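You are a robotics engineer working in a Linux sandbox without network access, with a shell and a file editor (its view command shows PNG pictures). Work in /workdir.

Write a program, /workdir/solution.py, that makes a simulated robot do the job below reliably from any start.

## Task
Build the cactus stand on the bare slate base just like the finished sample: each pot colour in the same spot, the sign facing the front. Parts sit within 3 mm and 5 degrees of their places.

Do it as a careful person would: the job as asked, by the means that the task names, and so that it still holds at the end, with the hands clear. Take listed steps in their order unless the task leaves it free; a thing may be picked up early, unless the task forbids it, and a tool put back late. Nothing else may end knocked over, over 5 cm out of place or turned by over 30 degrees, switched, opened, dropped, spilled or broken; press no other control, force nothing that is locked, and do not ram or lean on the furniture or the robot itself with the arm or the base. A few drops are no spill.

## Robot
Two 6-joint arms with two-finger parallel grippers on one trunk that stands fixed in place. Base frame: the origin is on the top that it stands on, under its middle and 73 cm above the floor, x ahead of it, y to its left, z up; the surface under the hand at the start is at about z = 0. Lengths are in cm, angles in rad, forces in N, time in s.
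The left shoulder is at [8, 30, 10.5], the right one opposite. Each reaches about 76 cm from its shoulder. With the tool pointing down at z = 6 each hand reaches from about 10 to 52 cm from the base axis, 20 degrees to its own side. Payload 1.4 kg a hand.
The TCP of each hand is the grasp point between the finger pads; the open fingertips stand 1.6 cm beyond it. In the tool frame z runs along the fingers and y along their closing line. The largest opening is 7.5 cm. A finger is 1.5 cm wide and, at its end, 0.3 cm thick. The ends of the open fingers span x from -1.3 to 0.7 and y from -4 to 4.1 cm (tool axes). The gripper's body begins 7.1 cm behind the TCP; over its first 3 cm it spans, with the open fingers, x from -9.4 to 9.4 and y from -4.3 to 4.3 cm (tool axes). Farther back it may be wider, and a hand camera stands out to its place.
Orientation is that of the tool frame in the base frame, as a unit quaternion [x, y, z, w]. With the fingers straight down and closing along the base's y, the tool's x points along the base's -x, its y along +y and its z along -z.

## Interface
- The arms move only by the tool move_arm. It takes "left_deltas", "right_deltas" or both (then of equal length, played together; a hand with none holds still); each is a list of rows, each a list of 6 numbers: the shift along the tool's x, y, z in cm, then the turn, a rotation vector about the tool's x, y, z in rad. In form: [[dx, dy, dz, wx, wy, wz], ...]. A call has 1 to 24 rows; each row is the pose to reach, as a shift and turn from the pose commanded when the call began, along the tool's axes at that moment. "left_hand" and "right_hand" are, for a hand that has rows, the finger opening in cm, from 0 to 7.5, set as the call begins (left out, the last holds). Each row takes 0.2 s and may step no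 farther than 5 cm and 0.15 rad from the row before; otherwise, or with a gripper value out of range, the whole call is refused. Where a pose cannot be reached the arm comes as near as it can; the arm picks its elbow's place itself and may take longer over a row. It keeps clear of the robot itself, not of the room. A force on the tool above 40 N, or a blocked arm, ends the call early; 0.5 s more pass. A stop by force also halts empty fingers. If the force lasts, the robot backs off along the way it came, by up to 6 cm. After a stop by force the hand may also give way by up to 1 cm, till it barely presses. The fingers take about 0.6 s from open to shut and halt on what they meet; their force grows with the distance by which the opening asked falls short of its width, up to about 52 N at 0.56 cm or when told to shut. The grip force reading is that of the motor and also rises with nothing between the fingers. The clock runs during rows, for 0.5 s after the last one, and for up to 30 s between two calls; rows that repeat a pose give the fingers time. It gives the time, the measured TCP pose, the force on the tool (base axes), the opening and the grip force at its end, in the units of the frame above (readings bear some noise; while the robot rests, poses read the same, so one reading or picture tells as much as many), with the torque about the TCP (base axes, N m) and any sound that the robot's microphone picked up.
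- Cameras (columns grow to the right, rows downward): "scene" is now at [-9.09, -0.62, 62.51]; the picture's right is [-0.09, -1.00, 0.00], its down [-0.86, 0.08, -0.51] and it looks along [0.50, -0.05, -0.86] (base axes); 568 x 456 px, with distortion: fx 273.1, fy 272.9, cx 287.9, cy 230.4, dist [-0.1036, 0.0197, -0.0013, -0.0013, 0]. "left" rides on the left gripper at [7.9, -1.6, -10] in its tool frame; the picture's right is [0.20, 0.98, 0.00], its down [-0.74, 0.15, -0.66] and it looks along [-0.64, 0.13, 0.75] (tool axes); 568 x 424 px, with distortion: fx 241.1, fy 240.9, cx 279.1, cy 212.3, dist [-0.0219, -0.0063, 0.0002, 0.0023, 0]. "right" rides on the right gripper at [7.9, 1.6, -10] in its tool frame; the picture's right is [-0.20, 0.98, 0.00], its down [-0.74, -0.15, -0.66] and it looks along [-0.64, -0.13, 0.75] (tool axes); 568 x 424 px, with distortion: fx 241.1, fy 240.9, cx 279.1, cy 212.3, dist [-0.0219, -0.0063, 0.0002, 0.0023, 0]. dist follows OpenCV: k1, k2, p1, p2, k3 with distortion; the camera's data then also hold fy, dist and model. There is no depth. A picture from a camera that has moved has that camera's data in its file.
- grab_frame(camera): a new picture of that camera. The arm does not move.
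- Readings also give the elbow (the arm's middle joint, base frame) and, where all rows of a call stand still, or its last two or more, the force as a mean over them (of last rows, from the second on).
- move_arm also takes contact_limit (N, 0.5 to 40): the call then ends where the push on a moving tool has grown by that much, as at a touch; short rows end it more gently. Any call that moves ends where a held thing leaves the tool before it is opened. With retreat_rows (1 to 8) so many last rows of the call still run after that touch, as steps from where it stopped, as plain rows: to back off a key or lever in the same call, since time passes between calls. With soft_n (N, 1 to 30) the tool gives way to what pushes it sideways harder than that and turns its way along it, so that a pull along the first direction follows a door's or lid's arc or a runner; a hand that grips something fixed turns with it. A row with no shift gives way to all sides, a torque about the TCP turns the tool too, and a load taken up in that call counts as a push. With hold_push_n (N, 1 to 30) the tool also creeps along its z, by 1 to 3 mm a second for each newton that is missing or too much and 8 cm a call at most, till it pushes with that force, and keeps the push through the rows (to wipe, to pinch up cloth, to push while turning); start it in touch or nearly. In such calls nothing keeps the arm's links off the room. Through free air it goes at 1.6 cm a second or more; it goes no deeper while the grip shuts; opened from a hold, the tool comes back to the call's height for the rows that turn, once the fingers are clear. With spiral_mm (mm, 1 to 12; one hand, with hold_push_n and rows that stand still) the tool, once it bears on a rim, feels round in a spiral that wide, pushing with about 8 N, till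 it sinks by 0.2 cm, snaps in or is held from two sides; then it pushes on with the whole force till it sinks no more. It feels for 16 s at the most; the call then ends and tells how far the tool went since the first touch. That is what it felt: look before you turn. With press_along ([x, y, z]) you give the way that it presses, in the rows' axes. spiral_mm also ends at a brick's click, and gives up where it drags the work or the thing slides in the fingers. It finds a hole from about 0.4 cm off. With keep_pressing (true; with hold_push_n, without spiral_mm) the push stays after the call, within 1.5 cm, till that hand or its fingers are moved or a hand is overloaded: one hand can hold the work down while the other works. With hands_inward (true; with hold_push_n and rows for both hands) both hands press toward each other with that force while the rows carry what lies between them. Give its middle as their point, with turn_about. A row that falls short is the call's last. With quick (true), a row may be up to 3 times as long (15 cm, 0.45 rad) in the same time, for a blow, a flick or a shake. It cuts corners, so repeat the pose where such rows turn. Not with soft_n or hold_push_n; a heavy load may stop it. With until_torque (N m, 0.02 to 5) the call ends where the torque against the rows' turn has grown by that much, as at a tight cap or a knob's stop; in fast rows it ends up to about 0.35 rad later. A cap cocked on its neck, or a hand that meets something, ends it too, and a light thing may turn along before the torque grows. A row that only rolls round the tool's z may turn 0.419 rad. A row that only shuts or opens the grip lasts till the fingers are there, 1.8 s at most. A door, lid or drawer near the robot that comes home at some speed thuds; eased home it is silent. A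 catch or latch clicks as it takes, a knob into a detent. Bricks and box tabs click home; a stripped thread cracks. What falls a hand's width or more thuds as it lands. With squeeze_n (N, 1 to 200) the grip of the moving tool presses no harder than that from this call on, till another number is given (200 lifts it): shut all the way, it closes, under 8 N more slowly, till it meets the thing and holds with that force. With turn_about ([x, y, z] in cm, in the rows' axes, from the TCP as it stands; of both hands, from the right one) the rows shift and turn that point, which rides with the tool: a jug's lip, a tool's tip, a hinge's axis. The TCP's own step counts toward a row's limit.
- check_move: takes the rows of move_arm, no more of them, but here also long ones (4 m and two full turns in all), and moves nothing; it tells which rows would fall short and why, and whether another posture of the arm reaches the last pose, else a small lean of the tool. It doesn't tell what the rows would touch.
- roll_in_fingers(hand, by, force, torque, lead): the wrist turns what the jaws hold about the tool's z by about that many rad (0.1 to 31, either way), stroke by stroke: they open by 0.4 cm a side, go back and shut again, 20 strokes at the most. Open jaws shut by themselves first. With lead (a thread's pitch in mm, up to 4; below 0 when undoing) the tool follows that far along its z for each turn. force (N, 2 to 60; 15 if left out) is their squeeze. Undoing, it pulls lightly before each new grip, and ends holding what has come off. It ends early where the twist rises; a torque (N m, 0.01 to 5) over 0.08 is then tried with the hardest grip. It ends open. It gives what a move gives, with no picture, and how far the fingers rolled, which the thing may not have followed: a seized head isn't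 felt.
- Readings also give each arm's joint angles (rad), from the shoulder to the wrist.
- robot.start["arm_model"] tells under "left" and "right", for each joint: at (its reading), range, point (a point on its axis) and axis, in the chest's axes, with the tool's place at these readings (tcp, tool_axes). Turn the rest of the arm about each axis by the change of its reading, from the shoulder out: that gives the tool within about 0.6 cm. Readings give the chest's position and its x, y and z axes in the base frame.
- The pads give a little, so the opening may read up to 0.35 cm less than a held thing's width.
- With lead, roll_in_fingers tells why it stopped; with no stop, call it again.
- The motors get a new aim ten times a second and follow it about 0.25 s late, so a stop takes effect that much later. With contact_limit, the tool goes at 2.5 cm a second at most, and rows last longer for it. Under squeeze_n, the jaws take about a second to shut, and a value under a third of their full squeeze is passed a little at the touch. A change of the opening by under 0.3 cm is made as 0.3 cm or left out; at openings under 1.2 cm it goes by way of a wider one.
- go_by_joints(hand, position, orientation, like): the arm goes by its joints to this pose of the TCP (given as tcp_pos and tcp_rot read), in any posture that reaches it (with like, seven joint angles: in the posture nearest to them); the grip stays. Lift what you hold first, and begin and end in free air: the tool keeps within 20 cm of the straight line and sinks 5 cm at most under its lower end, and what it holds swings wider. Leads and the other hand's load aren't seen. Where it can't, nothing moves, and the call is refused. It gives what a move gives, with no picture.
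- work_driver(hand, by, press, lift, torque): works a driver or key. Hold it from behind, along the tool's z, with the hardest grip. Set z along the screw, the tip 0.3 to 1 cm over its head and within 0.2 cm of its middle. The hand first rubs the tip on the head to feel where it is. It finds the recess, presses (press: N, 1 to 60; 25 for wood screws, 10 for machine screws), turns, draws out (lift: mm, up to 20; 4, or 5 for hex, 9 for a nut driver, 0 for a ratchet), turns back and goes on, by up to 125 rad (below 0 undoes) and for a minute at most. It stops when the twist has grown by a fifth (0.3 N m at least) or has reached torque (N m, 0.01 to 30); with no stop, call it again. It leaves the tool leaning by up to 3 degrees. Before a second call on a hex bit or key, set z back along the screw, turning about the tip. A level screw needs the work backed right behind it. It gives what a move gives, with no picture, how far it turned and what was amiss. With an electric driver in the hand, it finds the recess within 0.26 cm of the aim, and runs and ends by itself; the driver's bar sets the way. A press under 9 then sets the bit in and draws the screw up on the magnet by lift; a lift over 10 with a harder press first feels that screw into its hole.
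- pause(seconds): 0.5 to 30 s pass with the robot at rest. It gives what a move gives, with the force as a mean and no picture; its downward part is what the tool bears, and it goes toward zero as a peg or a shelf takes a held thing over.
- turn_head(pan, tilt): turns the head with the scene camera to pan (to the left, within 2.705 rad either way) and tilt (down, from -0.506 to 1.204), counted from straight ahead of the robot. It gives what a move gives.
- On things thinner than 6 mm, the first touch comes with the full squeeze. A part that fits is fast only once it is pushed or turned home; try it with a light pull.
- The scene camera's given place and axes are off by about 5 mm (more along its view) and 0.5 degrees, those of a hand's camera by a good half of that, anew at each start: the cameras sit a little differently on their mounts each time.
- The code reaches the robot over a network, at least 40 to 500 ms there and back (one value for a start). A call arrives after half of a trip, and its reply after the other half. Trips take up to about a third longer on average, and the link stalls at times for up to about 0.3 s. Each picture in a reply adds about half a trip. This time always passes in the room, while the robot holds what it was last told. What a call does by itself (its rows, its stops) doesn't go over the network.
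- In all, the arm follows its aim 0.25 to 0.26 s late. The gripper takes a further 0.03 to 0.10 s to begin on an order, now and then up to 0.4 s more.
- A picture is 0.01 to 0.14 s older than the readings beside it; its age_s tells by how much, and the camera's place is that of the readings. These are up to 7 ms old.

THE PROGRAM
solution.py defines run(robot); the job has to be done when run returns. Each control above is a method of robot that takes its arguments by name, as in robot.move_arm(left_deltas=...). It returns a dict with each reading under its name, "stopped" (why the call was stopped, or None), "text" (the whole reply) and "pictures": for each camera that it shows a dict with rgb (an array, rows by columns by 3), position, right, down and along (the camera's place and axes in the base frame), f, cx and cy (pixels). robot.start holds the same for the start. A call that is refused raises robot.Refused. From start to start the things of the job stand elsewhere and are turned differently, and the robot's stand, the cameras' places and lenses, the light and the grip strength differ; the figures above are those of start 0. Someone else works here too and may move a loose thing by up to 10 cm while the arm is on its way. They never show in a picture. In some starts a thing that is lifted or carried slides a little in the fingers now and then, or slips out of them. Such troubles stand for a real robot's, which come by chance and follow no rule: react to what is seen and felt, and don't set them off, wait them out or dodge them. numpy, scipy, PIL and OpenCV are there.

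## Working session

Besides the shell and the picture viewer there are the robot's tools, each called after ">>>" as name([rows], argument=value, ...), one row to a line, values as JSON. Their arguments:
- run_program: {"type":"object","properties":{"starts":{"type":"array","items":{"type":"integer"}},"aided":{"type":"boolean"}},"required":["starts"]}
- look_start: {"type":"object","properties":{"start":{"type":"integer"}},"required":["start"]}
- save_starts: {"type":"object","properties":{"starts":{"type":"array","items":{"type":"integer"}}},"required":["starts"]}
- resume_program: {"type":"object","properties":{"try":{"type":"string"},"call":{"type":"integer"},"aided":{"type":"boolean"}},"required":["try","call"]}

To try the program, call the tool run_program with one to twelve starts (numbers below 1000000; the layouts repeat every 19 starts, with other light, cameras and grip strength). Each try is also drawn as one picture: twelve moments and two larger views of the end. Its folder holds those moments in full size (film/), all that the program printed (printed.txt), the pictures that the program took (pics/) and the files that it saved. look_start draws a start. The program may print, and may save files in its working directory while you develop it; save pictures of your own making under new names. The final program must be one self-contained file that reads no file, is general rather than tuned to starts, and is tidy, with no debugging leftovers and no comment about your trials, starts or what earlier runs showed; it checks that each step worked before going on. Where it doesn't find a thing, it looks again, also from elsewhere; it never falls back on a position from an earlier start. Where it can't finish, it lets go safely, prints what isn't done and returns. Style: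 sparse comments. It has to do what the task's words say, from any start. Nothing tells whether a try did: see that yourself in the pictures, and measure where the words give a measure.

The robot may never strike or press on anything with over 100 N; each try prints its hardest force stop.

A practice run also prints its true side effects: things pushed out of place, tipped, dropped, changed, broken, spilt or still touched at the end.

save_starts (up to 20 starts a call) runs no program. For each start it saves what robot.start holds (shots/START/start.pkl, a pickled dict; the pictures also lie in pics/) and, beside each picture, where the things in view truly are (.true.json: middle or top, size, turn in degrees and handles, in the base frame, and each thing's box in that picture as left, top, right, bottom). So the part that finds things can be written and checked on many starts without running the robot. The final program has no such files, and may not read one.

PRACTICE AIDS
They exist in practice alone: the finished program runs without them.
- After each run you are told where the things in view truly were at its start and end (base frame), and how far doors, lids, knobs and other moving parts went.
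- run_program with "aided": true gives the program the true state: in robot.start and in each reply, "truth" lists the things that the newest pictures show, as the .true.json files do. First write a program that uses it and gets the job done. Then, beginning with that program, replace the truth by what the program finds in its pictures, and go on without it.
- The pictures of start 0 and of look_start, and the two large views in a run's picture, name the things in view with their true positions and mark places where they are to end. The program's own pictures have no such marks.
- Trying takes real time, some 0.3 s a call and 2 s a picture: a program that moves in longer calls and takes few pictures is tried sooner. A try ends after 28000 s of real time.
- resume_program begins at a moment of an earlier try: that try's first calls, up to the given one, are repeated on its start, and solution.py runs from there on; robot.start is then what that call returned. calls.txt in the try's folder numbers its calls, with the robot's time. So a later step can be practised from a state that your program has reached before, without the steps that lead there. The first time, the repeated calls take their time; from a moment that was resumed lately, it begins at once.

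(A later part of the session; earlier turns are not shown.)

```bash
cd /workdir && cat src/h_bench.py src/d_arm.py
```

```text
# ---------------------------------------------------------------- the bench: what is where, and getting about

REST = np.array([-0.8, 0.05, 1.35, 1.45, 1.57, 0.0])


class Bench:
    def __init__(self, robot):
        self.robot = robot
        self.arms = self.left, self.right = Arm(robot, "left"), Arm(robot, "right")
        self.things, self.built, self.calibrated = {}, {}, []
        self.furniture = [Body(post_shape(2.3, 70), pose(R=rot(-0.145 * EY))), Body(post_shape(4.5, 5), pose())]
        self.furniture += [Body(post_shape(4.5, 16), flat_pose(*arm.points[0, :2], 0)) for arm in self.arms]

    @property
    def base(self):
        return self.things["base"]

    def loose(self, shape):
        return [b for b in self.things.values() if b.shape is shape and b not in self.built.values()]

    def obstacles(self, *skip):
        return self.furniture + [b for b in self.things.values() if b not in skip]

    def other(self, arm):
        return self.arms[arm is self.left]

    def travel(self, arm, goal, margin=1.5, opening=None, alone=True):
        """Goes to joint angles around everything known; if alone, the other arm is parked first."""
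        if alone:
            self.park(self.other(arm))
        load = arm.load and (arm.load.shape, arm.mount @ arm.load.T)
        bodies = self.obstacles() + [self.other(arm).as_body()]
        corners = route(arm, arm.q, goal, bodies, max(arm.width, opening or 0), load, margin)
        if corners is None:
            raise Blocked(f"no free way for the {arm.name} hand")
        arm.follow(resample(arm, corners, *((2.5, 0.09) if load else (3.5, 0.11))), opening)

    def vantages(self, arm, subjects, spans, leans, shift):
        """Joint angles at which the camera will see the subjects once the other hand has shifted, the best first."""
        partner = self.other(arm).as_body()
        sunk, later = (Body(partner.shape, shifted(partner.T, way)) for way in (-2.5 * EZ, shift))
        fingers = Body(gripper_shape(arm.side, 7.5), inv(arm.mount), rides=True)
        scene = list(dict.fromkeys([fingers, later, *subjects, *self.things.values()]))
        centre = np.mean([apply(b.T, b.shape.centre) for b in subjects], 0)
        away, view, found = centre - arm.points[0], copy.copy(arm.lens), []
        for turn, lean, span in itertools.product(range(-120, 121, 20), leans, spans):
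            axes = tool_axes(np.arctan2(away[1], away[0]) + turn * DEG, lean * DEG)
            q, off = arm.solve(looking_at(arm, centre, axes, span, 16 * DEG), margin=0.08)
            if off > 3 or clearance(arm, q, self.obstacles(), 7.5, floor=3) < 2.5 or \
                    distance(arm_points(arm, q, 7.5, None), [partner, sunk, later]) < 3.5:
                continue
            view.T, cost = arm.tool_at(q) @ arm.mount, 0.002 * np.abs(q - arm.q).max()
            for b in subjects:
                e = outline(view, b, scene, 0.5)
                J, weight = edge_slopes(view, b, e)[0], np.minimum(e["size"] / 3, 1.5) / (1 + 4 * (e["kind"] == CREASE))
                known = spread(1, 10) if b.info is None else b.info
                left = np.diag(np.linalg.inv(J.T @ (J * weight[:, None]) + known))
                cost += np.sqrt(left[:3].sum() + 16 * left[3:].sum() * (b.shape is not POT))
                if b.info is not None:
                    cost += 0.15 * (1 - len(J) / max(len(outline(view, b, [b])["P"]), 1))
            found.append((cost, q))
        return [q for _, q in sorted(found, key=lambda f: f[0])]

    def turn_to(self, arm, subjects, spans, tried, leans=(15, 30, 45), shift=(0, 0, 0)):
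        """Takes the camera to a view of the subjects that isn't among those tried; false if there is none."""
        fresh = (q for q in self.vantages(arm, subjects, spans, leans, shift)
                 if all(a is not arm or np.abs(q - old).max() > 0.25 for a, old in tried))
        for q in itertools.islice(fresh, 4):
            tried.append((arm, q))
            with contextlib.suppress(Blocked):
                self.travel(arm, q, 2.5, 7.5, alone=False)
                return True
        return False

    def look_over(self, subjects, spans, tried, leans=(15, 30, 45)):
        """Parks one arm and turns the other, the nearer if it can, to the subjects; gives that arm."""
        for arm in sorted(self.calibrated, key=lambda arm: np.linalg.norm(subjects[0].T[:3, 3] - arm.points[0])):
            self.park(self.other(arm))
            if self.turn_to(arm, subjects, spans, tried, leans):
                return arm
        return None

    def park(self, arm):
        if np.abs(arm.q - REST).max() > 0.2:
            self.travel(arm, REST, 2.0, alone=False)

    def clear_view(self):
        for arm in self.arms:
            back = arm.solve(pose(arm.points[0] * [1, 1, 0] + [22, 0, 15], tool_axes(0, 5 * DEG)), arm.q)[0]
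            arm.follow(resample(arm, [arm.q, back, REST], 3.5, 0.11))

    def calibrate(self, arm):
        """Learns an arm's errors from pictures of the bare base; true if enough of them showed it."""
        base, arm.errors = self.base, USUAL.copy()
        cal, centre = Calibration(arm, base.T), apply(base.T, BASE_TOP * EZ)
        away = centre - arm.points[0]
        heading, candidates = np.arctan2(away[1], away[0]), []
        for turn, lean, bend, span in itertools.product((0, -45, 45, -95, 95), (-10, 10, 30), (5, 25, 40), (19, 25)):
            axes = rot(EZ * heading) @ rot(-EY * bend * DEG) @ tool_axes(turn * DEG, lean * DEG)
            goal = looking_at(arm, centre, axes, span)
            if goal[2, 3] > 7:
                q, off = arm.solve(goal, margin=0.1)
                if off < 0.1 and clearance(arm, q, self.obstacles(), 7.5, floor=2.5) > 3:
                    candidates.append(q)
        plan, views = cal.choose(candidates, 8), []
        while plan:
            q = plan.pop(int(np.argmin([np.abs(q - arm.q).max() for q in plan])))
            self.travel(arm, q, 3.0, 7.5)
            view = arm.picture()
            if not views:
                seat_camera(arm, [view])
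                view.T = arm.tool @ arm.mount
            views.append(view)
            info = np.linalg.inv(cal.doubt(arm.q) * 1.5 + np.linalg.inv(spread(0.1, 0.3)))
            others = [arm.fingers()] + [b for b in self.things.values() if b is not base]
            score = search(view, [base], others, info, True, 0.85, 12, 24 if len(cal.shots) > 2 else 48)
            if score > 0.7:
                cal.add(inv(base.T) @ view.T, view.cov)
            note("calibrate", arm, view, [base], score=score, )  #DEBUG
            if len(views) - len(cal.shots) > 3:
                break
        return len(cal.shots) > 4


# ---------------------------------------------------------------- an arm

JOINTS = [0, 1, 3, 4, 5, 6]
FRICTION = np.array([0.007, 0.017, 0.015, 0.011, 0.012, 0.011])
SCATTER = np.array([0.0025, 0.003, 0.004, 0.003, 0.0025, 0.0025])
STIFFNESS = np.array([8000, 8000, 8000, 1000, 1000, 1000])
PLAY = np.array([0.18, 0.05, 0.02, 0.02, 0.1, 0.065]) * DEG
# What the motors don't read: joint offsets, sag under gravity, the tool's seat and the foot's seat.
USUAL = np.r_[np.zeros(6), np.array([0, 0.2, -0.15, 1.6, 2.8, -1]) * DEG, 0.24, 0, -0.1, np.zeros(9)]
UNUSUAL = np.r_[np.array([1, 1, 1, 3, 3, 3, 0.01, 0.5, 0.5, 1.5, 1.5, 1]) * DEG, [0.08] * 3, [0.4 * DEG] * 3,
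                0.6, 0.6, 0.08, 0.002, 0.002, 0.015]


class Trouble(Exception):
    pass


class Blocked(Trouble):
    """The hand can't be brought there that way."""


class Arm:
    def __init__(self, robot, name):
        self.robot, self.name, self.side = robot, name, 1 if name == "right" else -1
        start = robot.start
        model = start["arm_model"][name]
        chest = pose(start["chest position"], frame(*start["chest axes"]))
        self.zero, self.limits = np.array(model["at"])[JOINTS], np.array(model["range"])[JOINTS]
        self.points = apply(chest, np.array(model["point"])[JOINTS])
        self.axes = unit(np.array(model["axis"])[JOINTS]) @ chest[:3, :3].T
        self.home = chest @ pose(model["tcp"], frame(*model["tool_axes"]))
        self.errors, self.friction, self.play = USUAL.copy(), FRICTION.copy(), np.zeros(6)
        self.read(start)
        self.mount = inv(self.told) @ View(start["pictures"][name]).told
        self.aim, self.aim_known = self.motor.copy(), False
        self.lens = View(start["pictures"][name])
        self.lens.rgb = None
        self.load = self.taken = None

    def read(self, reply):
        get = {key[len(self.name) + 1:]: value for key, value in reply.items() if key.startswith(self.name)}
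        self.told = pose(get["tcp_pos"], Rotation.from_quat(get["tcp_rot"]).as_matrix())
        self.width = get["gripper_width"]
        self.force = np.array(get["contact_force"], float)  #DEBUG
        q = np.array(get["joint angles"])[JOINTS]
        T, J = self.jacobian(q)
        w = np.array([0.05, 0.05, 0.05, 1, 1, 1])
        J, e = J * w[:, None], self.miss(T, self.told) * w
        self.motor = q + np.linalg.solve(J.T @ J + np.eye(6), J.T @ e)
        self.torque = np.array(get["wrist_torque"])  #DEBUG

    @property
    def q(self):
        """The joints' angles, which trail the motors' by their play."""
        return self.motor - PLAY * self.play

    # kinematics

    def chain(self, q):
        R, p = np.eye(3), np.zeros(3)
        axes, points = np.empty((6, 3)), np.empty((6, 3))
        for i in range(6):
            axes[i], points[i] = R @ self.axes[i], R @ self.points[i] + p
            R = R @ rot(self.axes[i] * (q[i] - self.zero[i]))
            p = points[i] - R @ self.points[i]
        return pose(p, R) @ self.home, axes, points

    def jacobian(self, q):
        T, axes, points = self.chain(q)
        return T, np.vstack([np.cross(axes, T[:3, 3] - points).T, axes.T])

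    @staticmethod
    def miss(T, goal):
        return np.r_[goal[:3, 3] - T[:3, 3], rotvec(goal[:3, :3] @ T[:3, :3].T)]

    def tool_at(self, q, errors=None):
        """Where the tool truly is at these joint angles."""
        errors = self.errors if errors is None else errors
        T, axes, points = self.chain(q)
        lever = np.zeros(6)
        for mass, at, last in ((0.5, points[2], 2), (0.5, points[3], 3), (1.0, T[:3, 3] - 10 * T[:3, 2], 6)):
            d = at - points[:last]
            lever[:last] += mass * (d[:, 0] * axes[:last, 1] - d[:, 1] * axes[:last, 0]) / 30
        T = self.chain(q + errors[:6] + errors[6:12] * lever)[0]
        return pose(errors[18:21], rot(errors[21:])) @ nudge(T, errors[12:18])

    @property
    def tool(self):
        return self.tool_at(self.q)

    def solve(self, goal, q=None, margin=0.035):
        """Joint angles that put the tool at goal, and by how much (cm) they miss it."""
        if q is None:
            away = goal[:3, 3] - 14 * goal[:3, 2] - self.points[0]
            turn = np.arctan2(away[1], away[0])
            roll = wrap(turn - np.arctan2(-goal[0, 1], goal[1, 1]))
            q = np.array([self.side * turn, 0.1, 1.7, 1.1, 1.57, self.side * roll])
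        low, high = self.limits[:, 0] + margin, self.limits[:, 1] - margin
        q, w = np.clip(q, low, high), np.array([1, 1, 1, 8, 8, 8])
        for _ in range(25):
            J, e = self.jacobian(q)[1] * w[:, None], self.miss(self.tool_at(q), goal) * w
            step = np.linalg.solve(J.T @ J + 0.2 * np.eye(6), J.T @ e)
            J = J * ~((q <= low) & (step < 0) | (q >= high) & (step > 0))
            step = np.linalg.solve(J.T @ J + 0.2 * np.eye(6), J.T @ e)
            q = np.clip(q + step * min(1, 0.4 / (np.abs(step).max() + 1e-9)), low, high)
            if np.abs(step).max() < 3e-4:
                break
        return q, np.linalg.norm(e)

    # motion

    def jump(self, q):
        T = self.chain(q)[0]
        self.read(self.robot.go_by_joints(hand=self.name, position=T[:3, 3].tolist(),
                                          orientation=Rotation.from_matrix(T[:3, :3]).as_quat().tolist(),
                                          like=np.insert(q, 2, 0.0).tolist()))
        self.aim, self.aim_known = q.copy(), True

    def send(self, aims, opening=None, check=False, **options):
        """Gives the motors these aims, a row each."""
        if not self.aim_known:
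            with contextlib.suppress(self.robot.Refused):
                self.jump(self.motor)
        rows = [self.aim]
        for q in aims:
            step = gap(self.chain(rows[-1])[0], self.chain(q)[0])
            parts = 1 + int(max(np.linalg.norm(step[:3]) / 4.3, np.linalg.norm(step[3:]) / 0.125))
            rows += list(np.linspace(rows[-1], q, parts + 1)[1:])
        if opening is not None:
            options[self.name + "_hand"] = float(opening)
        for k in range(1, len(rows), 24):
            part, origin, motor = rows[k:k + 24], self.chain(self.aim)[0], self.motor
            deltas = {self.name + "_deltas": [gap(origin, self.chain(q)[0]).tolist() for q in part]}
            if check and "would fall short" in self.robot.check_move(**deltas)["text"]:
                note("SHORT", self, text=self.robot.last["text"][:200], first=part[0], last=part[-1])  #DEBUG
                raise Blocked(f"the {self.name} arm would fall short")
            reply = self.robot.move_arm(**deltas, **options)
            self.read(reply)
            for q in part[:-1] + [None]:
                moved = self.motor if q is None else np.clip(motor, q - self.friction, q + self.friction)
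                self.play, motor = np.clip(self.play + (moved - motor) / PLAY, -1, 1), moved
            self.aim = part[-1].copy()
            if reply["stopped"] or "out of reach" in reply["text"] or np.abs(self.aim - self.motor).max() > 0.25:
                note("STOP", self, text=str(reply["stopped"]) + str([l for l in reply["text"].split("\n") if "reach" in l]), lag=self.aim - self.motor)  #DEBUG
                self.aim, self.aim_known = self.motor.copy(), False
                raise Trouble(f"the {self.name} arm stopped: {reply['stopped'] or 'it fell short'}")

    def follow(self, path, opening=None):
        """Takes the joints along a path, leading each by its play and friction."""
        at, motor, aims = self.q, self.motor, []
        for q in path:
            way = np.sign(q - at) * (np.abs(q - at) > 0.0015)
            at, motor = np.where(way, q, at), np.where(way, q + way * PLAY, motor)
            aims.append(np.clip(motor + way * self.friction, self.limits[:, 0] + 0.008, self.limits[:, 1] - 0.008))
        self.send(aims, opening, check=True)

    def line(self, goal, start=None, q=None, pace=1.5):
        """Joint path that takes the tool straight to goal and eases in; None if it is out of reach."""
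        start, q = self.tool if start is None else start, self.q if q is None else q
        d = gap(start, goal)
        n = 2 + int(max(np.linalg.norm(d[:3]), np.linalg.norm(d[3:]) * 20) / pace)
        path = []
        for s in 1 - (1 - np.arange(1, n + 1) / n) ** 1.5:
            q, off = self.solve(nudge(start, s * d), q)
            if off > 0.25:
                return None
            path.append(q)
        return path

    def glide(self, goal, pace=1.5, opening=None):
        path = self.line(goal, pace=pace)
        if path is None:
            raise Blocked(f"the {self.name} hand can't reach there")
        self.follow(path, opening)

    def error(self, goal, where):
        """The shift and turn that would bring the tool to goal, at the pose where and along its axes."""
        return gap(where, goal @ inv(self.tool) @ where)

    def correct(self, error, where, tolerance):
        """One small step, by those joints that do more good than their jerks do harm."""
        _, axes, points = self.chain(self.q)
        R = where[:3, :3]
        J = np.hstack([np.cross(axes, where[:3, 3] - points) @ R, axes @ R]).T / tolerance[:, None]
        e, noise = error / tolerance, (J ** 2).sum(0) * SCATTER ** 2
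        best = (np.inf, None)
        for used in itertools.product((False, True), repeat=6):
            used, step = np.array(used), np.zeros(6)
            if used.any():
                A = J[:, used]
                step[used] = np.linalg.solve(A.T @ A + 2500 * np.eye(used.sum()), A.T @ e)
                free = np.clip(self.q + step, self.limits[:, 0] + 0.02, self.limits[:, 1] - 0.02) - self.q
                step = np.where(used, free, 0)
                best = min(best, (((e - J @ step) ** 2).sum() + noise[used].sum(), step), key=lambda b: b[0])
        self.step(best[1])

    def step(self, step):
        way, before = np.sign(step), self.motor
        idle = np.clip(0.6 * (self.aim - self.motor), -self.friction / 2, self.friction / 2)
        step = step + PLAY * (way - self.play) * np.abs(way)
        self.send([before + np.where(way, step + way * self.friction, idle)])
        lag = (self.aim - self.motor) * way
        learn = np.where((self.motor - before) * way > 0.0015, 0.15, 0.5) * np.abs(way)
        self.friction = np.clip(self.friction + learn * (lag - self.friction), 0.6 * FRICTION, 1.6 * FRICTION)
        STEPS.append((self.name, step, self.motor - before, self.aim - before, idle))  #DEBUG

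    def settle(self, goal, where, tolerance, steps=8):
        """Brings the tool to goal within tolerance (cm and degrees, at the pose where)."""
        tolerance = np.array(tolerance, float) * [1, 1, 1, DEG, DEG, DEG]
        for k in range(steps + 1):
            error = self.error(goal, where)
            size = np.abs(error / tolerance).max()
            if size < 1 + 0.08 * k or k == steps:
                note("settle", self, k=k, e=error * [1, 1, 1, 57, 57, 57])  #DEBUG
                return size
            self.correct(error, where, tolerance)

    def levers(self, point):
        """How far a point that rides with the tool rises for a radian of each joint."""
        _, axes, points = self.chain(self.q)
        return np.cross(axes, point - points)[:, 2]

    def bearing(self, point, force):
        """What the motors' aims must add to press that point straight down with a force."""
        levers = self.levers(point)
        return -levers * force / STIFFNESS - np.sign(levers[1]) * self.friction * np.eye(6)[1]

    def grip(self, opening, **options):
        self.send([self.motor] * (3 if opening else 8), opening, **options)

    def picture(self):
        view = View(self.robot.grab_frame(camera=self.name)["pictures"][self.name])
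        view.T = self.tool @ self.mount
        return view

    def fingers(self):
        return Body(gripper_shape(self.side, round(self.width, 2)), inv(self.mount), rides=True)

    def as_body(self):
        """The hand and forearm where they are now, as something to keep clear of and to see past."""
        T = self.tool
        S = copy.copy(gripper_shape(self.side, round(self.width, 2)))
        balls = arm_points(self, self.q, self.width, None)
        balls = balls[(balls[:, 3] > 1) | (np.arange(len(balls)) % 7 == 0)]
        P = apply(inv(T), balls[:, :3])
        S.blocks = np.c_[P, P, np.maximum(balls[:, 3], 1.0) + 2.5]
        S.radius = np.linalg.norm(P - S.centre, axis=1).max() + 6.5
        return Body(S, T)
```

```bash
cd /workdir && cat src/c_vision.py; cat src/g_note.py; cat e10.py x_dev.py z_run.py; cat e.py
```

```text
# ---------------------------------------------------------------- fitting shapes to pictures

LIGHT, WARMTH, GREENNESS, REDNESS = (0.3, 0.4, 0.3), (1, 0, -1), (-0.5, 1, -0.5), (1, -1, 0)
MINT, STRAW = (-0.8, 1, -0.2), (0.15, 1, -0.8)


class View:
    def __init__(self, pic):
        self.rgb = np.ascontiguousarray(pic["rgb"][..., :3]).astype(np.float32)
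        self.h, self.w = self.rgb.shape[:2]
        self.f = np.array([pic["f"], pic.get("fy", pic["f"])], float)
        self.c = np.array([pic["cx"], pic["cy"]], float)
        self.dist = np.array(pic.get("dist", np.zeros(5)), float)
        self.told = pose(pic["position"], frame(pic["right"], pic["down"], pic["along"]))
        self.T = self.told.copy()

    def pixels(self, Q):
        """Pixels of points in the camera's frame; far off the picture if they are behind it."""
        z = np.maximum(Q[..., 2], 1e-3)
        x, y = Q[..., 0] / z, Q[..., 1] / z
        k1, k2, p1, p2, k3 = self.dist
        r = np.minimum(x * x + y * y, 3.0)
        g = 1 + r * (k1 + r * (k2 + r * k3))
        u = x * g + 2 * p1 * x * y + p2 * (r + 2 * x * x)
        v = y * g + 2 * p2 * x * y + p1 * (r + 2 * y * y)
        uv = np.stack([u, v], -1) * self.f + self.c
        return np.where((Q[..., 2:] > 0.5) & (r[..., None] < 3.0), uv, -1e4)

    def project(self, P):
        return self.pixels(apply(inv(self.T), P))

    def inside(self, uv, edge=3):
        return (uv[..., 0] > edge) & (uv[..., 0] < self.w - 1 - edge) & \
               (uv[..., 1] > edge) & (uv[..., 1] < self.h - 1 - edge)

    def sample(self, uv, image=None):
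        image = self.rgb if image is None else image
        m = np.asarray(uv, np.float32).reshape(-1, 2)
        n = len(m)
        m = np.pad(m, ((0, -n % 512 or 512), (0, 0))).reshape(-1, 512, 2)
        out = cv2.remap(image, m, None, cv2.INTER_LINEAR, borderMode=cv2.BORDER_REPLICATE)
        return out.reshape((-1,) + image.shape[2:])[:n].reshape(np.shape(uv)[:-1] + image.shape[2:])


class Body:
    """A shape at a pose in the room, or in the camera's frame if it rides with the hand."""
    covered = 0  # how far from its middle it has another colour than its own

    def __init__(self, shape, T, info=None, rides=False, name=""):
        self.shape, self.T, self.info, self.rides, self.name = shape, T, info, rides, name
        self.seen = self.shown = self.missed = 0
        self.tint, self.studied = None, False

    def in_camera(self, view):
        return self.T if self.rides else inv(view.T) @ self.T

    def in_room(self, view):
        return view.T @ self.T if self.rides else self.T


def hidden(view, Q, bodies, own=None, margin=0.1):
    """Which of the points Q (camera's frame) lie behind one of the bodies."""
    out = np.zeros(len(Q), bool)
    for b in bodies:
        if not len(b.shape.planes) or not len(Q):
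            continue
        M = inv(b.in_camera(view))
        grow = -0.02 if b is own else margin + b.shape.halo
        d = apply(M, Q) - M[:3, 3]
        length = np.linalg.norm(d, axis=1)
        to = b.shape.centre - M[:3, 3]
        near = np.linalg.norm(np.cross(d, to), axis=1) < (b.shape.radius + 2 * abs(grow)) * length
        idx = np.flatnonzero(near & ~out)
        if not len(idx):
            continue
        N, off = b.shape.planes[..., :3], b.shape.planes[..., 3]
        start = N @ M[:3, 3] + off - grow
        slope = np.einsum("spk,nk->nsp", N, d[idx])
        slope = np.where(np.abs(slope) < 1e-9, 1e-9, slope)
        t = -start / slope
        enter = np.where(slope < 0, t, 0).max(2)
        leave = np.where(slope > 0, t, 9).min(2)
        stop = 1 - (0.03 if b is own else 2.5 * grow) / length[idx]
        out[idx] = ((enter < leave) & (enter < stop[:, None])).any(1)
    return out


def outline(view, body, bodies, margin=0.1):
    """The body's edge points that the view shows: places, tangents, outward ways and kinds."""
    C = body.in_camera(view)
    eye = inv(C)[:3, 3]
    P, D, N1, N2, kind = body.shape.points(eye)
    look = unit(eye - P)
    f1, f2 = (N1 * look).sum(1), (N2 * look).sum(1)
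    front, both = np.maximum(f1, f2) > 0.04, np.minimum(f1, f2) > 0.03
    keep = np.select([kind == SOLID, kind == LIMB], [front, front & (np.minimum(f1, f2) < -0.02)], f1 > 0.15)
    first = ((f1 >= f2) | ((kind != SOLID) & (kind != LIMB)))[:, None]
    face, out = np.where(first, N1, N2), np.where(first, N2, N1)
    out = unit(out - (out * face).sum(1)[:, None] * face)
    kind = np.where((kind == SOLID) & both, CREASE, np.where(kind == RIM, SOLID, kind))
    depth = np.linalg.norm(eye - P, axis=1)
    Q = apply(C, P)
    uv = view.pixels(Q)
    along = (view.pixels(Q + 0.01 * D @ C[:3, :3].T) - uv) / 0.01
    keep &= view.inside(uv) & (np.linalg.norm(along, axis=1) > 0.25 * view.f[0] / depth)
    idx = np.flatnonzero(keep)
    idx = idx[~hidden(view, Q[idx], bodies, body, margin)]
    P, Q, uv, along = P[idx], Q[idx], uv[idx], along[idx]
    size = np.linalg.norm(along, axis=1) * body.shape.step
    t = unit(along)
    n = np.c_[t[:, 1], -t[:, 0]]
    away = view.pixels(Q + 0.01 * out[idx] @ C[:3, :3].T) - uv
    n *= np.where((away * n).sum(1) < 0, -1, 1)[:, None]
    return dict(P=P, uv=uv, t=t, n=n, kind=kind[idx], size=size)


def own_colour(view, body, e):
    """The body's colour as this camera shows it, as a unit vector."""
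    m = unit(body.shape.colour)
    k = (e["kind"] <= DARK) & (np.abs(e["P"][:, 1]) >= body.covered)
    c = view.sample(e["uv"][k] - 2.5 * e["n"][k])
    c = unit(c[c.sum(1) > 90])
    for width in (0.13, 0.08, 0.06):
        near = c[np.linalg.norm(c - m, axis=1) < width]
        if len(near) >= 8:
            m = unit(np.median(near, 0))
    return m


def edge_strength(view, body, e, reach):
    """How much each place across each edge point looks like that edge."""
    s = np.arange(-reach - 3, reach + 3.01, 0.5)
    uv = e["uv"][:, None] + s[None, :, None] * e["n"][:, None]
    side = e["t"][:, None] * np.clip(e["size"] / 3, 0.5, 1.5)[:, None, None]
    I = (view.sample(uv) + view.sample(uv + side) + view.sample(uv - side)) / 3
    G = ndimage.gaussian_filter1d(I, 1.6, axis=1, order=1) * 2
    I = ndimage.gaussian_filter1d(I, 1.6, axis=1)
    m = own_colour(view, body, e)
    off = I - (I @ m)[..., None] * m
    angle = np.linalg.norm(off, axis=2) / (np.linalg.norm(I, axis=2) + 15)
    inner, outer = np.roll(angle, 4, 1), np.roll(angle, -4, 1)
    mine = 1 / (1 + (inner / 0.09) ** 4)
    rise = (G * unit(np.roll(off, -5, 1) - np.roll(off, 5, 1))).sum(2)
    bright = G @ m
    shade = 0.5 * np.abs(bright) * mine / (1 + (outer / 0.12) ** 4)
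    kind, middle = e["kind"][:, None], len(s) // 2
    e["blank"] = (e["kind"] <= CREASE) & (np.maximum(inner, outer)[:, middle] < 0.08) | (e["kind"] == FAINT)
    S = np.select(
        [kind == SOLID, kind == CREASE, kind == DARK, kind == WARM],
        [np.maximum(2.5 * rise * mine * np.clip((outer - inner) / 0.04, 0, 1), 0.6 * shade),
         shade,
         -bright * mine,
         1.5 * (G @ np.array([0.7, 0.0, -0.7]))],
        np.linalg.norm(G, axis=2))
    S = np.where(view.inside(uv, 1), np.maximum(S, 0), 0)
    return s[6:-6], S[:, 6:-6]


def edge_offsets(s, S, width):
    peak = (S[:, 1:-1] >= S[:, :-2]) & (S[:, 1:-1] > S[:, 2:])
    score = np.where(peak, np.minimum(S[:, 1:-1], 25 + 0.2 * S[:, 1:-1]), 0) * np.exp(-0.5 * (s[1:-1] / width) ** 2)
    k = score.argmax(1) + 1
    i = np.arange(len(S))
    a, b, c = S[i, k - 1], S[i, k], S[i, k + 1]
    frac = 0.5 * (a - c) / np.minimum(a - 2 * b + c, -1e-6)
    return s[k] + 0.5 * np.clip(frac, -0.5, 0.5), np.where(score.max(1) > 0, b, 0)


def edge_slopes(view, body, e):
    """Pixels that each edge point moves outward per nudge of the body and of the camera."""
    C = body.in_camera(view)
    Q = apply(C, e["P"])
    g = np.stack([((view.pixels(Q + 0.001 * a) - e["uv"]) * e["n"]).sum(1) for a in np.eye(3)], 1) / 0.001
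    gb = g @ C[:3, :3]
    return np.c_[gb, np.cross(e["P"], gb)], -np.c_[g, np.cross(Q, g)]


def fit(view, bodies, others=(), cam_info=None, reaches=(8, 5, 3, 2, 2), origin=None):
    """Moves the camera (if cam_info is given) and the bodies that have an info onto the picture's edges."""
    everything = list(bodies) + list(others)
    free = [b for b in bodies if b.info is not None]
    n = 6 * len(free) + 6
    means = [view.T.copy()] + [b.T.copy() for b in free]
    if origin is not None:
        means[int(cam_info is None)] = origin
    prior = np.zeros((n, n))
    for k, info in enumerate([np.eye(6) * 1e12 if cam_info is None else cam_info] + [b.info for b in free]):
        prior[6 * k:6 * k + 6, 6 * k:6 * k + 6] = info
    H = prior
    for reach in reaches:
        rows, offs, weights, owners = [], [], [], []
        for b in bodies:
            e = outline(view, b, everything, 0.06 + 0.02 * reach)
            b.shown, b.seen, b.edges = len(e["P"]), 0, e
            if not b.shown:
                continue
            d, strength = edge_offsets(*edge_strength(view, b, e, reach), 0.6 * reach + 0.3)
            Jb, Jc = edge_slopes(view, b, e)
            J = np.zeros((len(d), n))
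            if not b.rides:
                J[:, :6] = Jc
            if b in free:
                k = 6 + 6 * free.index(b)
                J[:, k:k + 6] = Jb
            w = np.where(strength > 2.5, strength ** 2 / (strength ** 2 + 64), 0) * np.minimum(e["size"] / 3, 1.5)
            e["d"], e["w"] = d, w * np.where(np.isin(e["kind"], (CREASE, FAINT)), 0.5, 1)
            rows.append(J), offs.append(d), weights.append(e["w"]), owners.append(b)
        if not rows:
            break
        J, d, w = np.vstack(rows), np.concatenate(offs), np.concatenate(weights)
        back = np.concatenate([gap(T, M) for T, M in zip([view.T] + [b.T for b in free], means)])
        x = np.zeros(n)
        for scale in np.array([1, 0.7, 0.5, 0.35, 0.3, 0.25, 0.25]) * reach:
            W = w / (1 + ((d - J @ x) / scale) ** 2) ** 2 / (0.3 * reach) ** 2
            H = prior + J.T @ (J * W[:, None])
            x = np.linalg.solve(H, J.T @ (W * d) + prior @ back)
        view.T = nudge(view.T, x[:6])
        for k, b in enumerate(free):
            b.T = nudge(b.T, x[6 * k + 6:6 * k + 12])
        for b, Jb in zip(owners, rows):
            e = b.edges
            e["d"] = e["d"] - Jb @ x
            e["good"] = (np.abs(e["d"]) < 0.9) & (e["w"] > 0)
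            b.seen = int(e["good"].sum())
            b.shown = len(Jb) - int(0.6 * (e["blank"] & ~e["good"]).sum())
    cov = np.linalg.inv(H)
    view.cov = cov[:6, :6]
    for k, b in enumerate(free):
        b.cov = cov[6 * k + 6:6 * k + 12, 6 * k + 6:6 * k + 12]


def seek(view, bodies, others, info, move_camera, reach=24, rounds=2):
    """Coarse search for the camera's pose, or the first body's, within what info allows."""
    rng = np.random.default_rng(0)
    everything = list(bodies) + list(others)
    start = (view.T if move_camera else bodies[0].T).copy()
    for _ in range(rounds):
        Js, Ss = [], []
        for b in bodies:
            e = outline(view, b, everything, 0.25)
            if len(e["P"]):
                S = edge_strength(view, b, e, reach)[1]
                Js.append(edge_slopes(view, b, e)[1 if move_camera else 0])
                Ss.append(S / (S + 10) * np.minimum(e["size"] / 3, 1.5)[:, None])
        if not Js:
            return
        J, S = np.vstack(Js), np.vstack(Ss)
        pick = rng.permutation(len(J))[:300]
        J, S = J[pick], S[pick]
        back = gap(view.T if move_camera else bodies[0].T, start)
        mean, cov = np.zeros(6), np.linalg.inv(info)
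        for blur in np.geomspace(reach / 5, 0.8, 7):
            B = np.pad(ndimage.gaussian_filter1d(S, 2 * blur, axis=1) * (1 + blur / 1.5), ((0, 0), (1, 1)))
            X = rng.multivariate_normal(mean, cov, 1200, method="cholesky")
            k = np.clip(np.round((X @ J.T + reach) * 2).astype(int) + 1, 0, B.shape[1] - 1)
            score = B[np.arange(len(J)), k].sum(1) - 0.5 * np.einsum("ni,ij,nj->n", X - back, info, X - back)
            best = X[np.argsort(-score)[:30]]
            mean = best[:10].mean(0)
            cov = 1.5 * np.cov(best.T) + 0.05 * cov
        if move_camera:
            view.T = nudge(view.T, mean)
        else:
            bodies[0].T = nudge(bodies[0].T, mean)
        reach = max(8, reach // 2)


def planted(view, pot):
    """How much greener a pot's middle is than its soil."""
    def redness(P):
        return np.median(np.log(view.sample(view.project(apply(pot.in_room(view), P))) + 12) @ REDNESS)

    eye = inv(pot.in_camera(view))[:3, 3]
    near = np.arctan2(eye[1], eye[0]) + np.linspace(-1.2, 1.2, 7)
    soil = np.c_[0.72 * np.cos(near), 0.72 * np.sin(near), np.full(7, POT_TOP - 0.1)]
    return redness(soil) - redness(circle(0, 0, 2.3, 0.15, 6))


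def match(view, bodies, others):
    """The share of the fitted bodies' edges that the picture shows; less for a pot with no plant in it."""
    first = bodies[0]
    score = sum(b.seen for b in bodies) / max(sum(b.shown for b in bodies), 30)
    if first.shape is POT and not hidden(view, apply(first.in_camera(view), [2.3 * EZ]), others)[0]:
        score -= 0.3 - np.clip(planted(view, first), 0, 0.3)
    return score


def search(view, bodies, others, info, move_camera, enough=0.8, tries=6, reach=24):
    """Fits the camera or the first body, from more and more starting points; gives the best match."""
    rng = np.random.default_rng(1)
    holder = view if move_camera else bodies[0]
    start, found = holder.T.copy(), []
    if not move_camera:
        holder.info = info
    for k in range(tries + 1):
        holder.T = nudge(start, rng.multivariate_normal(np.zeros(6), np.linalg.inv(info)) * (k > 1))
        if k:
            seek(view, bodies, others, info, move_camera, reach, 2 + (reach > 30))
        fit(view, bodies, others, info if move_camera else None, origin=start)
        score, moved = match(view, bodies, others), gap(start, holder.T)
        found.append((score - 0.005 * moved @ info @ moved, score, holder.T))
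        if found[-1][0] >= enough:
            break
    _, score, holder.T = max(found, key=lambda f: f[0])
    if holder.T is not found[-1][2]:
        fit(view, bodies, others, info if move_camera else None, (2, 2), start)
    if not move_camera:
        holder.info = None
    return score


#DEBUG>
import pickle, time
np.set_printoptions(precision=2, suppress=True, linewidth=200)
LOG = []; STEPS = []; OUT = open('log.txt', 'w')
def note(tag, arm=None, view=None, bodies=(), **kw):
    rec = dict(tag=tag, kw=kw, arm=arm and arm.name)
    if arm is not None:
        rec.update(q=arm.q.copy(), aim=arm.aim.copy(), tool=arm.tool, mount=arm.mount.copy(), width=arm.width, play=arm.play.copy(), errors=arm.errors.copy(), force=arm.force, torque=arm.torque, motor=arm.motor.copy())
    if view is not None:
        rec.update(rgb=view.rgb.astype(np.uint8), cam=(view.f, view.c, view.dist, view.told, view.T.copy()),
                   bodies=[(b.name, b.T.copy(), b.rides, b.seen, b.shown) for b in bodies], load=arm and arm.load and (arm.load.name, arm.load.T.copy()))
    LOG.append(rec)
    def f(v):
        try: return np.array2string(np.asarray(v, float).round(2), separator=',').replace(' ', '')
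        except Exception: return str(v)
    print(len(LOG) - 1, tag, arm.name[0] if arm else '', *[f'{k}={f(v)}' for k, v in kw.items()], file=OUT, flush=True)
def dump():
    pickle.dump(LOG, open('log.pkl', 'wb')); pickle.dump(STEPS, open('steps.pkl', 'wb'))
#<DEBUG


def run(robot):
    B, ex = restore(robot) if STATE else (Job(Counted(robot)), {})
    try:
        try:
            if not STATE: B.prepare()
            if 'P' in ex: ex['P'].run()
            B.build()
        except (Trouble, robot.Refused) as e:
            print('Giving up:', e)
        B.finish()
    finally:
        dump(); timing()


WALL = {}; T0 = time.time()
class Counted:
    def __init__(self, robot, n=0): self._r, self.n = robot, n
    def __getattr__(self, k):
        v = getattr(self._r, k)
        if k in ('start', 'Refused') or not callable(v): return v
        def call(**kw):
            self.n += 1
            t = time.time(); out = v(**kw); w = WALL.setdefault(k, [0, 0]); w[0] += 1; w[1] += time.time() - t
            self.last = out
            return out
        return call

NAMED = ('BASE', 'PANEL', 'BOARD', 'SIGN', 'POT', 'SAMPLE', 'RACK', 'HOLDER', 'POSTER', 'NEIGHBOURS')
def snapshot(job, tag, **extra):
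    class P(pickle.Pickler):
        def persistent_id(self, o):
            if o is job.robot: return 'robot'
            for k in NAMED:
                if k in globals() and o is globals()[k]: return k
            if isinstance(o, type) and globals().get(o.__name__) is o: return o.__name__
    with open('snap_%03d_%s.pkl' % (job.robot.n, tag), 'wb') as f: P(f).dump((job.robot.n, job, extra))
    note('snapshot %d %s' % (job.robot.n, tag))

def restore(robot):
    import base64, io, zlib
    R = Counted(robot)
    class U(pickle.Unpickler):
        def persistent_load(self, k): return R if k == 'robot' else globals()[k]
    R.n, job, extra = U(io.BytesIO(zlib.decompress(base64.b64decode(STATE)))).load()
    return job, extra

def timing(): print('wall %d cpu %d' % (time.time() - T0, time.process_time()), {k: (n, round(t)) for k, (n, t) in WALL.items()})


def run(robot):
    job = Job(robot)
    try:
        job.prepare()
        job.build()
    except (Trouble, robot.Refused, np.linalg.LinAlgError) as trouble:
        print(f"Giving up: {trouble}")
    job.finish()
from ed import *
import glob
def any_sub(old,new):
    fs=[f for f in glob.glob('src/*.py') if old in open(f).read()]
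    assert len(fs)==1,(old,fs)
    s=open(fs[0]).read(); assert s.count(old)==1,old
    open(fs[0],'w').write(s.replace(old,new))
```

```bash
cd /workdir && cat src/b_shapes.py | sed -n 95,236p; cat dev.py
```

```text
            S.line(a, b, face, np.cross(b - a, EY) * np.sign(np.cross(b - a, EY)[2]), LIMB, 0.15)
        for a, b in zip(back, back[1:]):
            S.line(a, b, EX, np.cross(b - a, EX) * np.sign(s * np.cross(b - a, EX)[1]), LIMB, 0.15)
        waist = [pad(0.55, -1.08), pad(-3.15, -1.08), back[1], at(-3.15, 0.75, -1.08)]
        S.solids.append(np.array([near[0], far[0], far[1], back[0], at(-0.54, 0.27, 1.6)] + waist))
        S.solids.append(np.array(waist + [far[2], back[2], at(-6.5, 2.41, -5), pad(-6.5, -5), pad(0.55, -6.3),
                                          at(0.55, 2.5, -6.3), pad(-8, -6.8), at(-8, 2.5, -6.8)]))
    S.box((-9, 1.2), (-4.6, 4.6), (-12, -7.25))
    S.box((-9, 1.1), sorted(side * (np.array([3.6, -2.5]) - opening / 2)), (-7.6, -6.45))
    S.box((-9, -0.8), sorted(side * (np.array([0.0, 2.6]) + opening / 2)), (-7.8, -6.0))
    return S.finish()


def block_shape(x, y, z):
    S = Shape((1, 1, 1))
    S.box(x, y, z)
    return S.finish()


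# A stand's frame: x to its back, y to its left, z up from the table.
WOOD, SLATE, GREEN = (178, 152, 104), (135, 142, 152), (92, 150, 122)
BASE_TOP, SLOT_X, SLOT_Y, TONGUE = 1.6, 0.6, 5.8, 0.82
STEP_X, STEP_Z, TAB = (-3.93, -0.73, 2.47), (2.0, 4.4, 6.8), 0.85
POST_X, POST_Z, FORK, NOTCH = 4.8, 12.68, 1.15, 1.0
BOARD_TOP, POCKET_Y, POCKET = 0.8, 2.4, 0.5
POT_TOP, POT_BAND, PLANT_TOP = 1.98, 1.33, 4.6
RACK_TOP, RACK_Y, HOLDER_FLOOR = 1.35, 2.5, 0.3


def base_shape():
    S = Shape(SLATE, 0.25)
    S.prism(rectangle((-6.3, 6.3), (-7.5, 7.5), 0), BASE_TOP * EZ)
    S.lines = [line for line in S.lines if max(line[0][2], line[1][2]) > 1]
    S.box((-6.3, 6.3), (-7.5, 7.5), (0, BASE_TOP))
    for y in (SLOT_Y, -SLOT_Y):
        S.loop(rectangle((SLOT_X - 3.51, SLOT_X + 3.51), (y - 0.21, y + 0.21), BASE_TOP), EZ, DARK, True)
    S.loop(rectangle((-6.07, -5.27), (-3.5, 3.5), BASE_TOP), EZ, WARM, True)
    return S.finish()


def panel_shape():
    S = Shape(WOOD)
    border = []
    for x, z in zip(STEP_X, STEP_Z):
        front, top = round(x - 1.57, 2), z + TAB
        border += [(front, z), (x - 0.6, z), (x - 0.6, top - 0.1), (x - 0.5, top), (x + 0.5, top),
                   (x + 0.6, top - 0.1), (x + 0.6, z), (front + 3.2, z)]
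        S.box((front, 5.5), (-0.2, 0.2), (0, z))
        S.box((x - 0.6, x + 0.6), (-0.2, 0.2), (z, top))
    floor = POST_Z - FORK
    border += [(4.1, POST_Z), (POST_X - 0.25, POST_Z), (POST_X - 0.25, floor), (POST_X + 0.25, floor),
               (POST_X + 0.25, POST_Z), (5.5, POST_Z), (5.5, 0), (3.5, 0), (3.5, -TONGUE),
               (-3.5, -TONGUE), (-3.5, 0), (-5.5, 0)]
    S.box((4.1, 5.5), (-0.2, 0.2), (0, floor))
    S.box((4.1, POST_X - 0.25), (-0.2, 0.2), (floor, POST_Z))
    S.box((POST_X + 0.25, 5.5), (-0.2, 0.2), (floor, POST_Z))
    S.box((-3.5, 3.5), (-0.2, 0.2), (-TONGUE, 0))
    S.prism([(x, -0.2, z) for x, z in border], 0.4 * EY)
    S.lines = [line for line in S.lines if max(line[0][2], line[1][2]) > -0.1]
    return S.finish()


def board_shape():
    S = Shape(GREEN)
    S.prism(rectangle((-1.5, 1.5), (-6.8, 6.8), 0.3), (BOARD_TOP - 0.3) * EZ)
    S.box((-1.5, 1.5), (-6.8, 6.8), (0, BOARD_TOP))
    for s in (1, -1):
        S.loop(rectangle((-0.62, 0.62), (s * SLOT_Y - 0.22, s * SLOT_Y + 0.22), BOARD_TOP), EZ, DARK, True)
        S.loop(circle(0, s * POCKET_Y, BOARD_TOP, 0.82, 24), EZ, RIM, True, 0)
    return S.finish()


def sign_shape():
    S = Shape(WOOD)
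    border = [(-6.8, 0)]
    for y in (-SLOT_Y, SLOT_Y):
        border += [(y - 0.22, 0), (y - 0.22, NOTCH), (y + 0.22, NOTCH), (y + 0.22, 0)]
    S.prism([(-0.2, y, z) for y, z in border + [(6.8, 0), (6.8, 2.8), (-6.8, 2.8)]], 0.4 * EX)
    for y in (5, -5):
        S.line((-0.2, y, 0.4), (-0.2, y, 2.6), -EX, y * EY, WARM)
    S.box((-0.2, 0.2), (-6.8, 6.8), (NOTCH, 2.8))
    S.box((-0.2, 0.2), (-5.58, 5.58), (0, NOTCH))
    S.box((-0.2, 0.2), (6.02, 6.8), (0, NOTCH))
    S.box((-0.2, 0.2), (-6.8, -6.02), (0, NOTCH))
    return S.finish()


class PotShape(Shape):
    """A round pot: its outline depends on where it is seen from."""
    WALLS = ((0, 0.68, POT_BAND, 0.88), (POT_BAND, 1.0, POT_TOP, 1.02))

    def __init__(self):
        super().__init__((1, 1, 1), 0.12)
        self.solids = [np.vstack([circle(0, 0, z0, r0 - 0.02, 12), circle(0, 0, z1, r1 - 0.02, 12)])
                       for z0, r0, z1, r1 in self.WALLS]
        self.solids.append(np.vstack([circle(0, 0, POT_TOP, 0.55, 8), circle(0, 0, PLANT_TOP, 0.55, 8)]))
        self.finish()
        self.blocks = np.array([[0, 0, 0.9, 0, 0, PLANT_TOP - 0.8, 1.0]])

    def points(self, eye):
        facing, rows = np.arctan2(eye[1], eye[0]), []
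        for r, z, half, faint in ((0.68, 0, 1.25, 0), (1.0, POT_BAND, 1.4, 1.1), (1.02, POT_TOP, 2.4, 1.5),
                                  (0.885, POT_TOP, 2.1, 3)):
            for a in np.linspace(-half, half, int(2 * half * r / self.step)):
                n = np.array([np.cos(facing + a), np.sin(facing + a), 0])
                rows.append((r * n + z * EZ, np.cross(EZ, n), n, FAINT if abs(a) < faint else PLAIN))
        for z0, r0, z1, r1 in self.WALLS:
            k = (r1 - r0) / (z1 - z0)
            half = np.arccos(np.clip((r0 + k * (eye[2] - z0)) / np.hypot(*eye[:2]), -1, 1))
            for a, z in itertools.product((facing - half, facing + half), np.arange(z0 + 0.1, z1 - 0.05, self.step)):
                n = np.array([np.cos(a), np.sin(a), 0])
                rows.append(((r0 + k * (z - z0)) * n + z * EZ, unit(k * n + EZ), n, PLAIN))
        P, along, out, kind = map(np.array, zip(*rows))
        return P, along, unit(eye - P), out, kind


def sample_shape():
    S = Shape(GREEN)
    S.box((-6.3, 6.3), (-7.5, 7.5), (0, BASE_TOP))
    for x, z in zip(np.array(STEP_X) + SLOT_X, np.array(STEP_Z) + BASE_TOP):
        S.prism(rectangle((x - 1.5, x + 1.5), (-6.8, 6.8), z + 0.3), (BOARD_TOP - 0.3) * EZ)
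        S.box((x - 1.5, 6.1), (-6.8, 6.8), (0, z + BOARD_TOP))
        for y in (POCKET_Y, -POCKET_Y):
            S.box((x - 1, x + 1), (y - 1, y + 1), (z, z + BOARD_TOP - POCKET + PLANT_TOP))
    S.box((4.7, 6.1), (-6.8, 6.8), (0, 15))
    return S.finish()


def neighbours_shape():
    """The other kits, the cards and the window sill that stand round the rack, in its frame."""
    S = Shape((1, 1, 1))
    for box in (((-8.7, 3.7), (12.3, 24.7), (0, 0.8)), ((-22.5, -12.5), (14, 24), (0, 3)),
                ((-20, -15), (16.5, 21.5), (0, 6.4)), ((-23, 5), (27, 46), (0, 5)), ((-24, 8), (46, 76), (0, 15.5)),
                ((-23.5, -9.5), (-54.5, -45.5), (0, 1.8)), ((4, 25), (-100, -63), (0, 30)),
                ((22, 40), (-70, 70), (0, 30)), ((8.7, 11.7), (-20.5, -9.5), (0, 4.2))):
        S.box(*box)
    return S.finish()


SAMPLE, NEIGHBOURS, POSTER = sample_shape(), neighbours_shape(), block_shape((0, 16), (0, 60), (-2, 31))
RACK, HOLDER = block_shape((-4.6, 4.6), (-4.6, 4.6), (0, RACK_TOP)), block_shape((-1.2, 1.2), (-7.8, 7.8), (0, 0.85))
BASE, PANEL, BOARD, SIGN, POT = base_shape(), panel_shape(), board_shape(), sign_shape(), PotShape()
import pickle,glob,sys,os,time
for f in sorted(glob.glob('/workdir/src/[a-z]_*.py')): exec(compile(open(f).read(),f,'exec'))
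np.set_printoptions(precision=3,suppress=True,linewidth=200)
def draw(view,bodies,others=(),sc=3,box=None,rot180=True,dots=True,gamma=0.8):
    im=cv2.resize((255*(view.rgb/255)**gamma).astype(np.uint8),None,fx=sc,fy=sc,interpolation=cv2.INTER_CUBIC)
    allb=list(bodies)+list(others); pts=[]
    for b in bodies:
        e=outline(view,b,allb)
        if not len(e['P']): continue
        d,st=edge_offsets(*edge_strength(view,b,e,2),1.5); pts.append(e['uv'])
        for uv,dd,s in zip(e['uv'],d,st):
            c=(0,255,0) if (abs(dd)<0.9 and s>2.5) else (255,0,0)
            if dots: cv2.circle(im,tuple(np.round(((uv+.5)*sc-.5)*8).astype(int)),8,c,-1,cv2.LINE_AA,3)
    if box=='auto' and pts:
        p=np.vstack(pts); lo=np.maximum(p.min(0)-12,0); hi=p.max(0)+12; im=im[int(lo[1]*sc):int(hi[1]*sc),int(lo[0]*sc):int(hi[0]*sc)]
    if rot180: im=im[::-1,::-1]
    if box is not None and box!='auto': im=im[int(box[1]*sc):int(box[3]*sc),int(box[0]*sc):int(box[2]*sc)]
    return np.ascontiguousarray(im)
def save(ims,cols=2,f='/workdir/tmp/a.png'):
    ims=list(ims); H=max(i.shape[0] for i in ims);W=max(i.shape[1] for i in ims)
    ims=[np.pad(i,((0,H-i.shape[0]),(0,W-i.shape[1]),(0,0))) for i in ims]
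    while len(ims)%cols: ims.append(ims[0]*0)
    cv2.imwrite(f,np.vstack([np.hstack(ims[i:i+cols]) for i in range(0,len(ims),cols)])[...,::-1].astype(np.uint8))
def rectify(v,T,w,h,s,ex=(0,-1,0),ey=(-1,0,0)):
    u,vv=np.meshgrid((np.arange(int(w*s))+.5)/s-w/2,(np.arange(int(h*s))+.5)/s-h/2)
    P=apply(T,u[...,None]*np.array(ex)+vv[...,None]*np.array(ey)); m=v.project(P).astype(np.float32)
    return np.clip(cv2.remap(v.rgb,m,None,cv2.INTER_CUBIC),0,255).astype(np.uint8)
from scipy.optimize import least_squares
def refit(build,par,obs,names=None,iters=3,reach=3,fixed=(),prior=None,verbose=True):
    """build(par,item)->shape ; obs: list of dict(view,body,others,key(pose group),dof mask,item)"""
    keys=[k for k in par if k not in fixed]
    groups=list(dict.fromkeys(o['key'] for o in obs)); mask={o['key']:np.array(o.get('dof',[1]*6),bool) for o in obs}
    for it in range(iters):
        data=[]
        for o in obs:
            b=o['body']; b.shape=build(par,o.get('item')); v=o['view']
            e=outline(v,b,[b]+list(o.get('others',())))
            if not len(e['P']): continue
            d,st=edge_offsets(*edge_strength(v,b,e,reach),0.6*reach+.3); ok=st>3
            w=(st**2/(st**2+64)*np.minimum(e['size']/3,1.5)*np.where(e['kind']==CREASE,.5,1))**.5
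            data.append((o,e['ids'][ok],(e['uv']+d[:,None]*e['n'])[ok],e['n'][ok],w[ok],b.in_camera(v)))
        def res(x):
            p=dict(par); p.update(zip(keys,x)); cache={}; out=[]
            for o,ids,tg,n,w,C in data:
                k=o.get('item')
                if k not in cache:
                    sh=build(p,k,False); cache[k]=np.array([l[0] for l in sh.lines]),np.array([l[1] for l in sh.lines])
                A,B=cache[k]; i=ids[:,0].astype(int); P=A[i]+ids[:,1:]*(B[i]-A[i])
                g=len(keys)+6*groups.index(o['key'])
                out.append(((o['view'].pixels(apply(nudge(C,x[g:g+6]*mask[o['key']]),P))-tg)*n).sum(1)*w)
            out.append((x[:len(keys)]-[par[k] for k in keys])*3); out.append(x[len(keys):]*0.1)
            return np.concatenate(out)
        x0=np.r_[[par[k] for k in keys],np.zeros(6*len(groups))]
        r=least_squares(res,x0,loss='cauchy',f_scale=0.5,max_nfev=12)
        par.update(zip(keys,r.x)); done=set()
        for o in obs:
            g=len(keys)+6*groups.index(o['key'])
            if id(o['body']) not in done: o['body'].T=nudge(o['body'].T,r.x[g:g+6]*mask[o['key']]); done.add(id(o['body']))
            o['body'].shape=build(par,o.get('item'))
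    sd=np.sqrt(np.diag(np.linalg.inv(r.jac.T@r.jac)))*0.5
    if verbose: print('n',len(r.fun),'mad',np.median(np.abs(r.fun)).round(3),' '.join(f'{k}={par[k]:.3f}({s:.3f})' for k,s in zip(keys,sd)))
    return par
def tcp_of(r,h): return pose(r[h+'_tcp_pos'],Rotation.from_quat(r[h+'_tcp_rot']).as_matrix())
def mount(h):
    s=1 if h=='right' else -1
    return pose([7.9,1.64*s,-10.05],Rotation.from_matrix(np.array([[-.203*s,.979,0],[-.7395,-.153*s,-.656],[-.642,-.133*s,.755]]).T).as_matrix())
def view_of(rec):
    v=View.__new__(View); v.rgb=rec['rgb'].astype(np.float32); v.h,v.w=v.rgb.shape[:2]; v.f,v.c,v.dist,v.told,T=rec['cam']; v.T=T.copy(); return v
def load(n):
    f=sorted(glob.glob('/workdir/runs/%s*/log.pkl'%n)); return pickle.load(open(f[-1],'rb'))
def up(rec,s=1):
    im=rec['rgb'][::-1,::-1] if rec['arm'] else rec['rgb']
    return cv2.resize(np.ascontiguousarray(im),None,fx=s,fy=s,interpolation=cv2.INTER_AREA if s<1 else cv2.INTER_CUBIC)
def shape_of(n):
    for k,s in (('base',BASE),('panel',PANEL),('board',BOARD),('sign',SIGN)):
        if n.startswith(k): return s
    return POT
def scene_of(rec):
    v=view_of(rec); G=Body(gripper_shape(1 if rec['arm']=='right' else -1,round(rec['width'],2)),inv(rec['mount']),rides=True)
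    bs=[Body(shape_of(n),T.copy(),rides=r,name=n) for n,T,r,_,_ in rec['bodies']]
    if rec.get('load') and not any(b.rides for b in bs): bs.append(Body(shape_of(rec['load'][0]),rec['load'][1].copy(),rides=True,name=rec['load'][0]))
    return v,bs,G
def show(L,idx,sc=2,cols=2,box='auto',dots=True):
    ims=[]
    for i in idx:
        v,bs,G=scene_of(L[i]); im=draw(v,bs,[G],sc=sc,box=box,dots=dots); cv2.putText(im,str(i),(5,20),0,.7,(255,255,0),2); ims.append(im)
    save(ims,cols)
def show(L,idx,sc=2,cols=2,box='auto',dots=True):
    ims=[]
    for i in idx:
        v,bs,G=scene_of(L[i]); im=draw(v,bs,[G],sc=sc,box=box,dots=dots); cv2.putText(im,str(i),(5,20),0,.7,(255,255,0),2); ims.append(im)
    H=max(i.shape[0] for i in ims); rows=[np.hstack([np.pad(m,((0,H-m.shape[0]),(0,4),(0,0))) for m in ims[k:k+cols]]) for k in range(0,len(ims),cols)]
    W=max(r.shape[1] for r in rows); im=np.vstack([np.pad(r,((0,0),(0,W-r.shape[1]),(0,0))) for r in rows]); s=min(1,1700/W,1400/im.shape[0])
    cv2.imwrite('/workdir/tmp/a.png',cv2.resize(im,None,fx=s,fy=s,interpolation=cv2.INTER_AREA)[...,::-1])
def unsnap(f):
    class U(pickle.Unpickler):
        def persistent_load(self,k): return None if k=='robot' else globals()[k]
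    return U(open(sorted(glob.glob('/workdir/runs/'+f))[-1],'rb')).load()[1:]
def pots(L,idx,cols=4,half=200,sc=4):
    ims=[]
    for i in idx:
        v,bs,G=scene_of(L[i]); b=[x for x in bs if x.shape is POT][0]
        c=v.pixels(apply(b.in_camera(v),[(0,0,1.5)]))[0]; im=draw(v,[b],[G]+[x for x in bs if x is not b],sc=sc,rot180=False)
        x,y=(c*sc).astype(int); im=np.pad(im,((half,half),(half,half),(0,0)))[y:y+2*half,x:x+2*half][::-1,::-1].copy(); cv2.putText(im,str(i),(5,20),0,.7,(255,255,0),2); ims.append(im)
    save(ims,cols)
```

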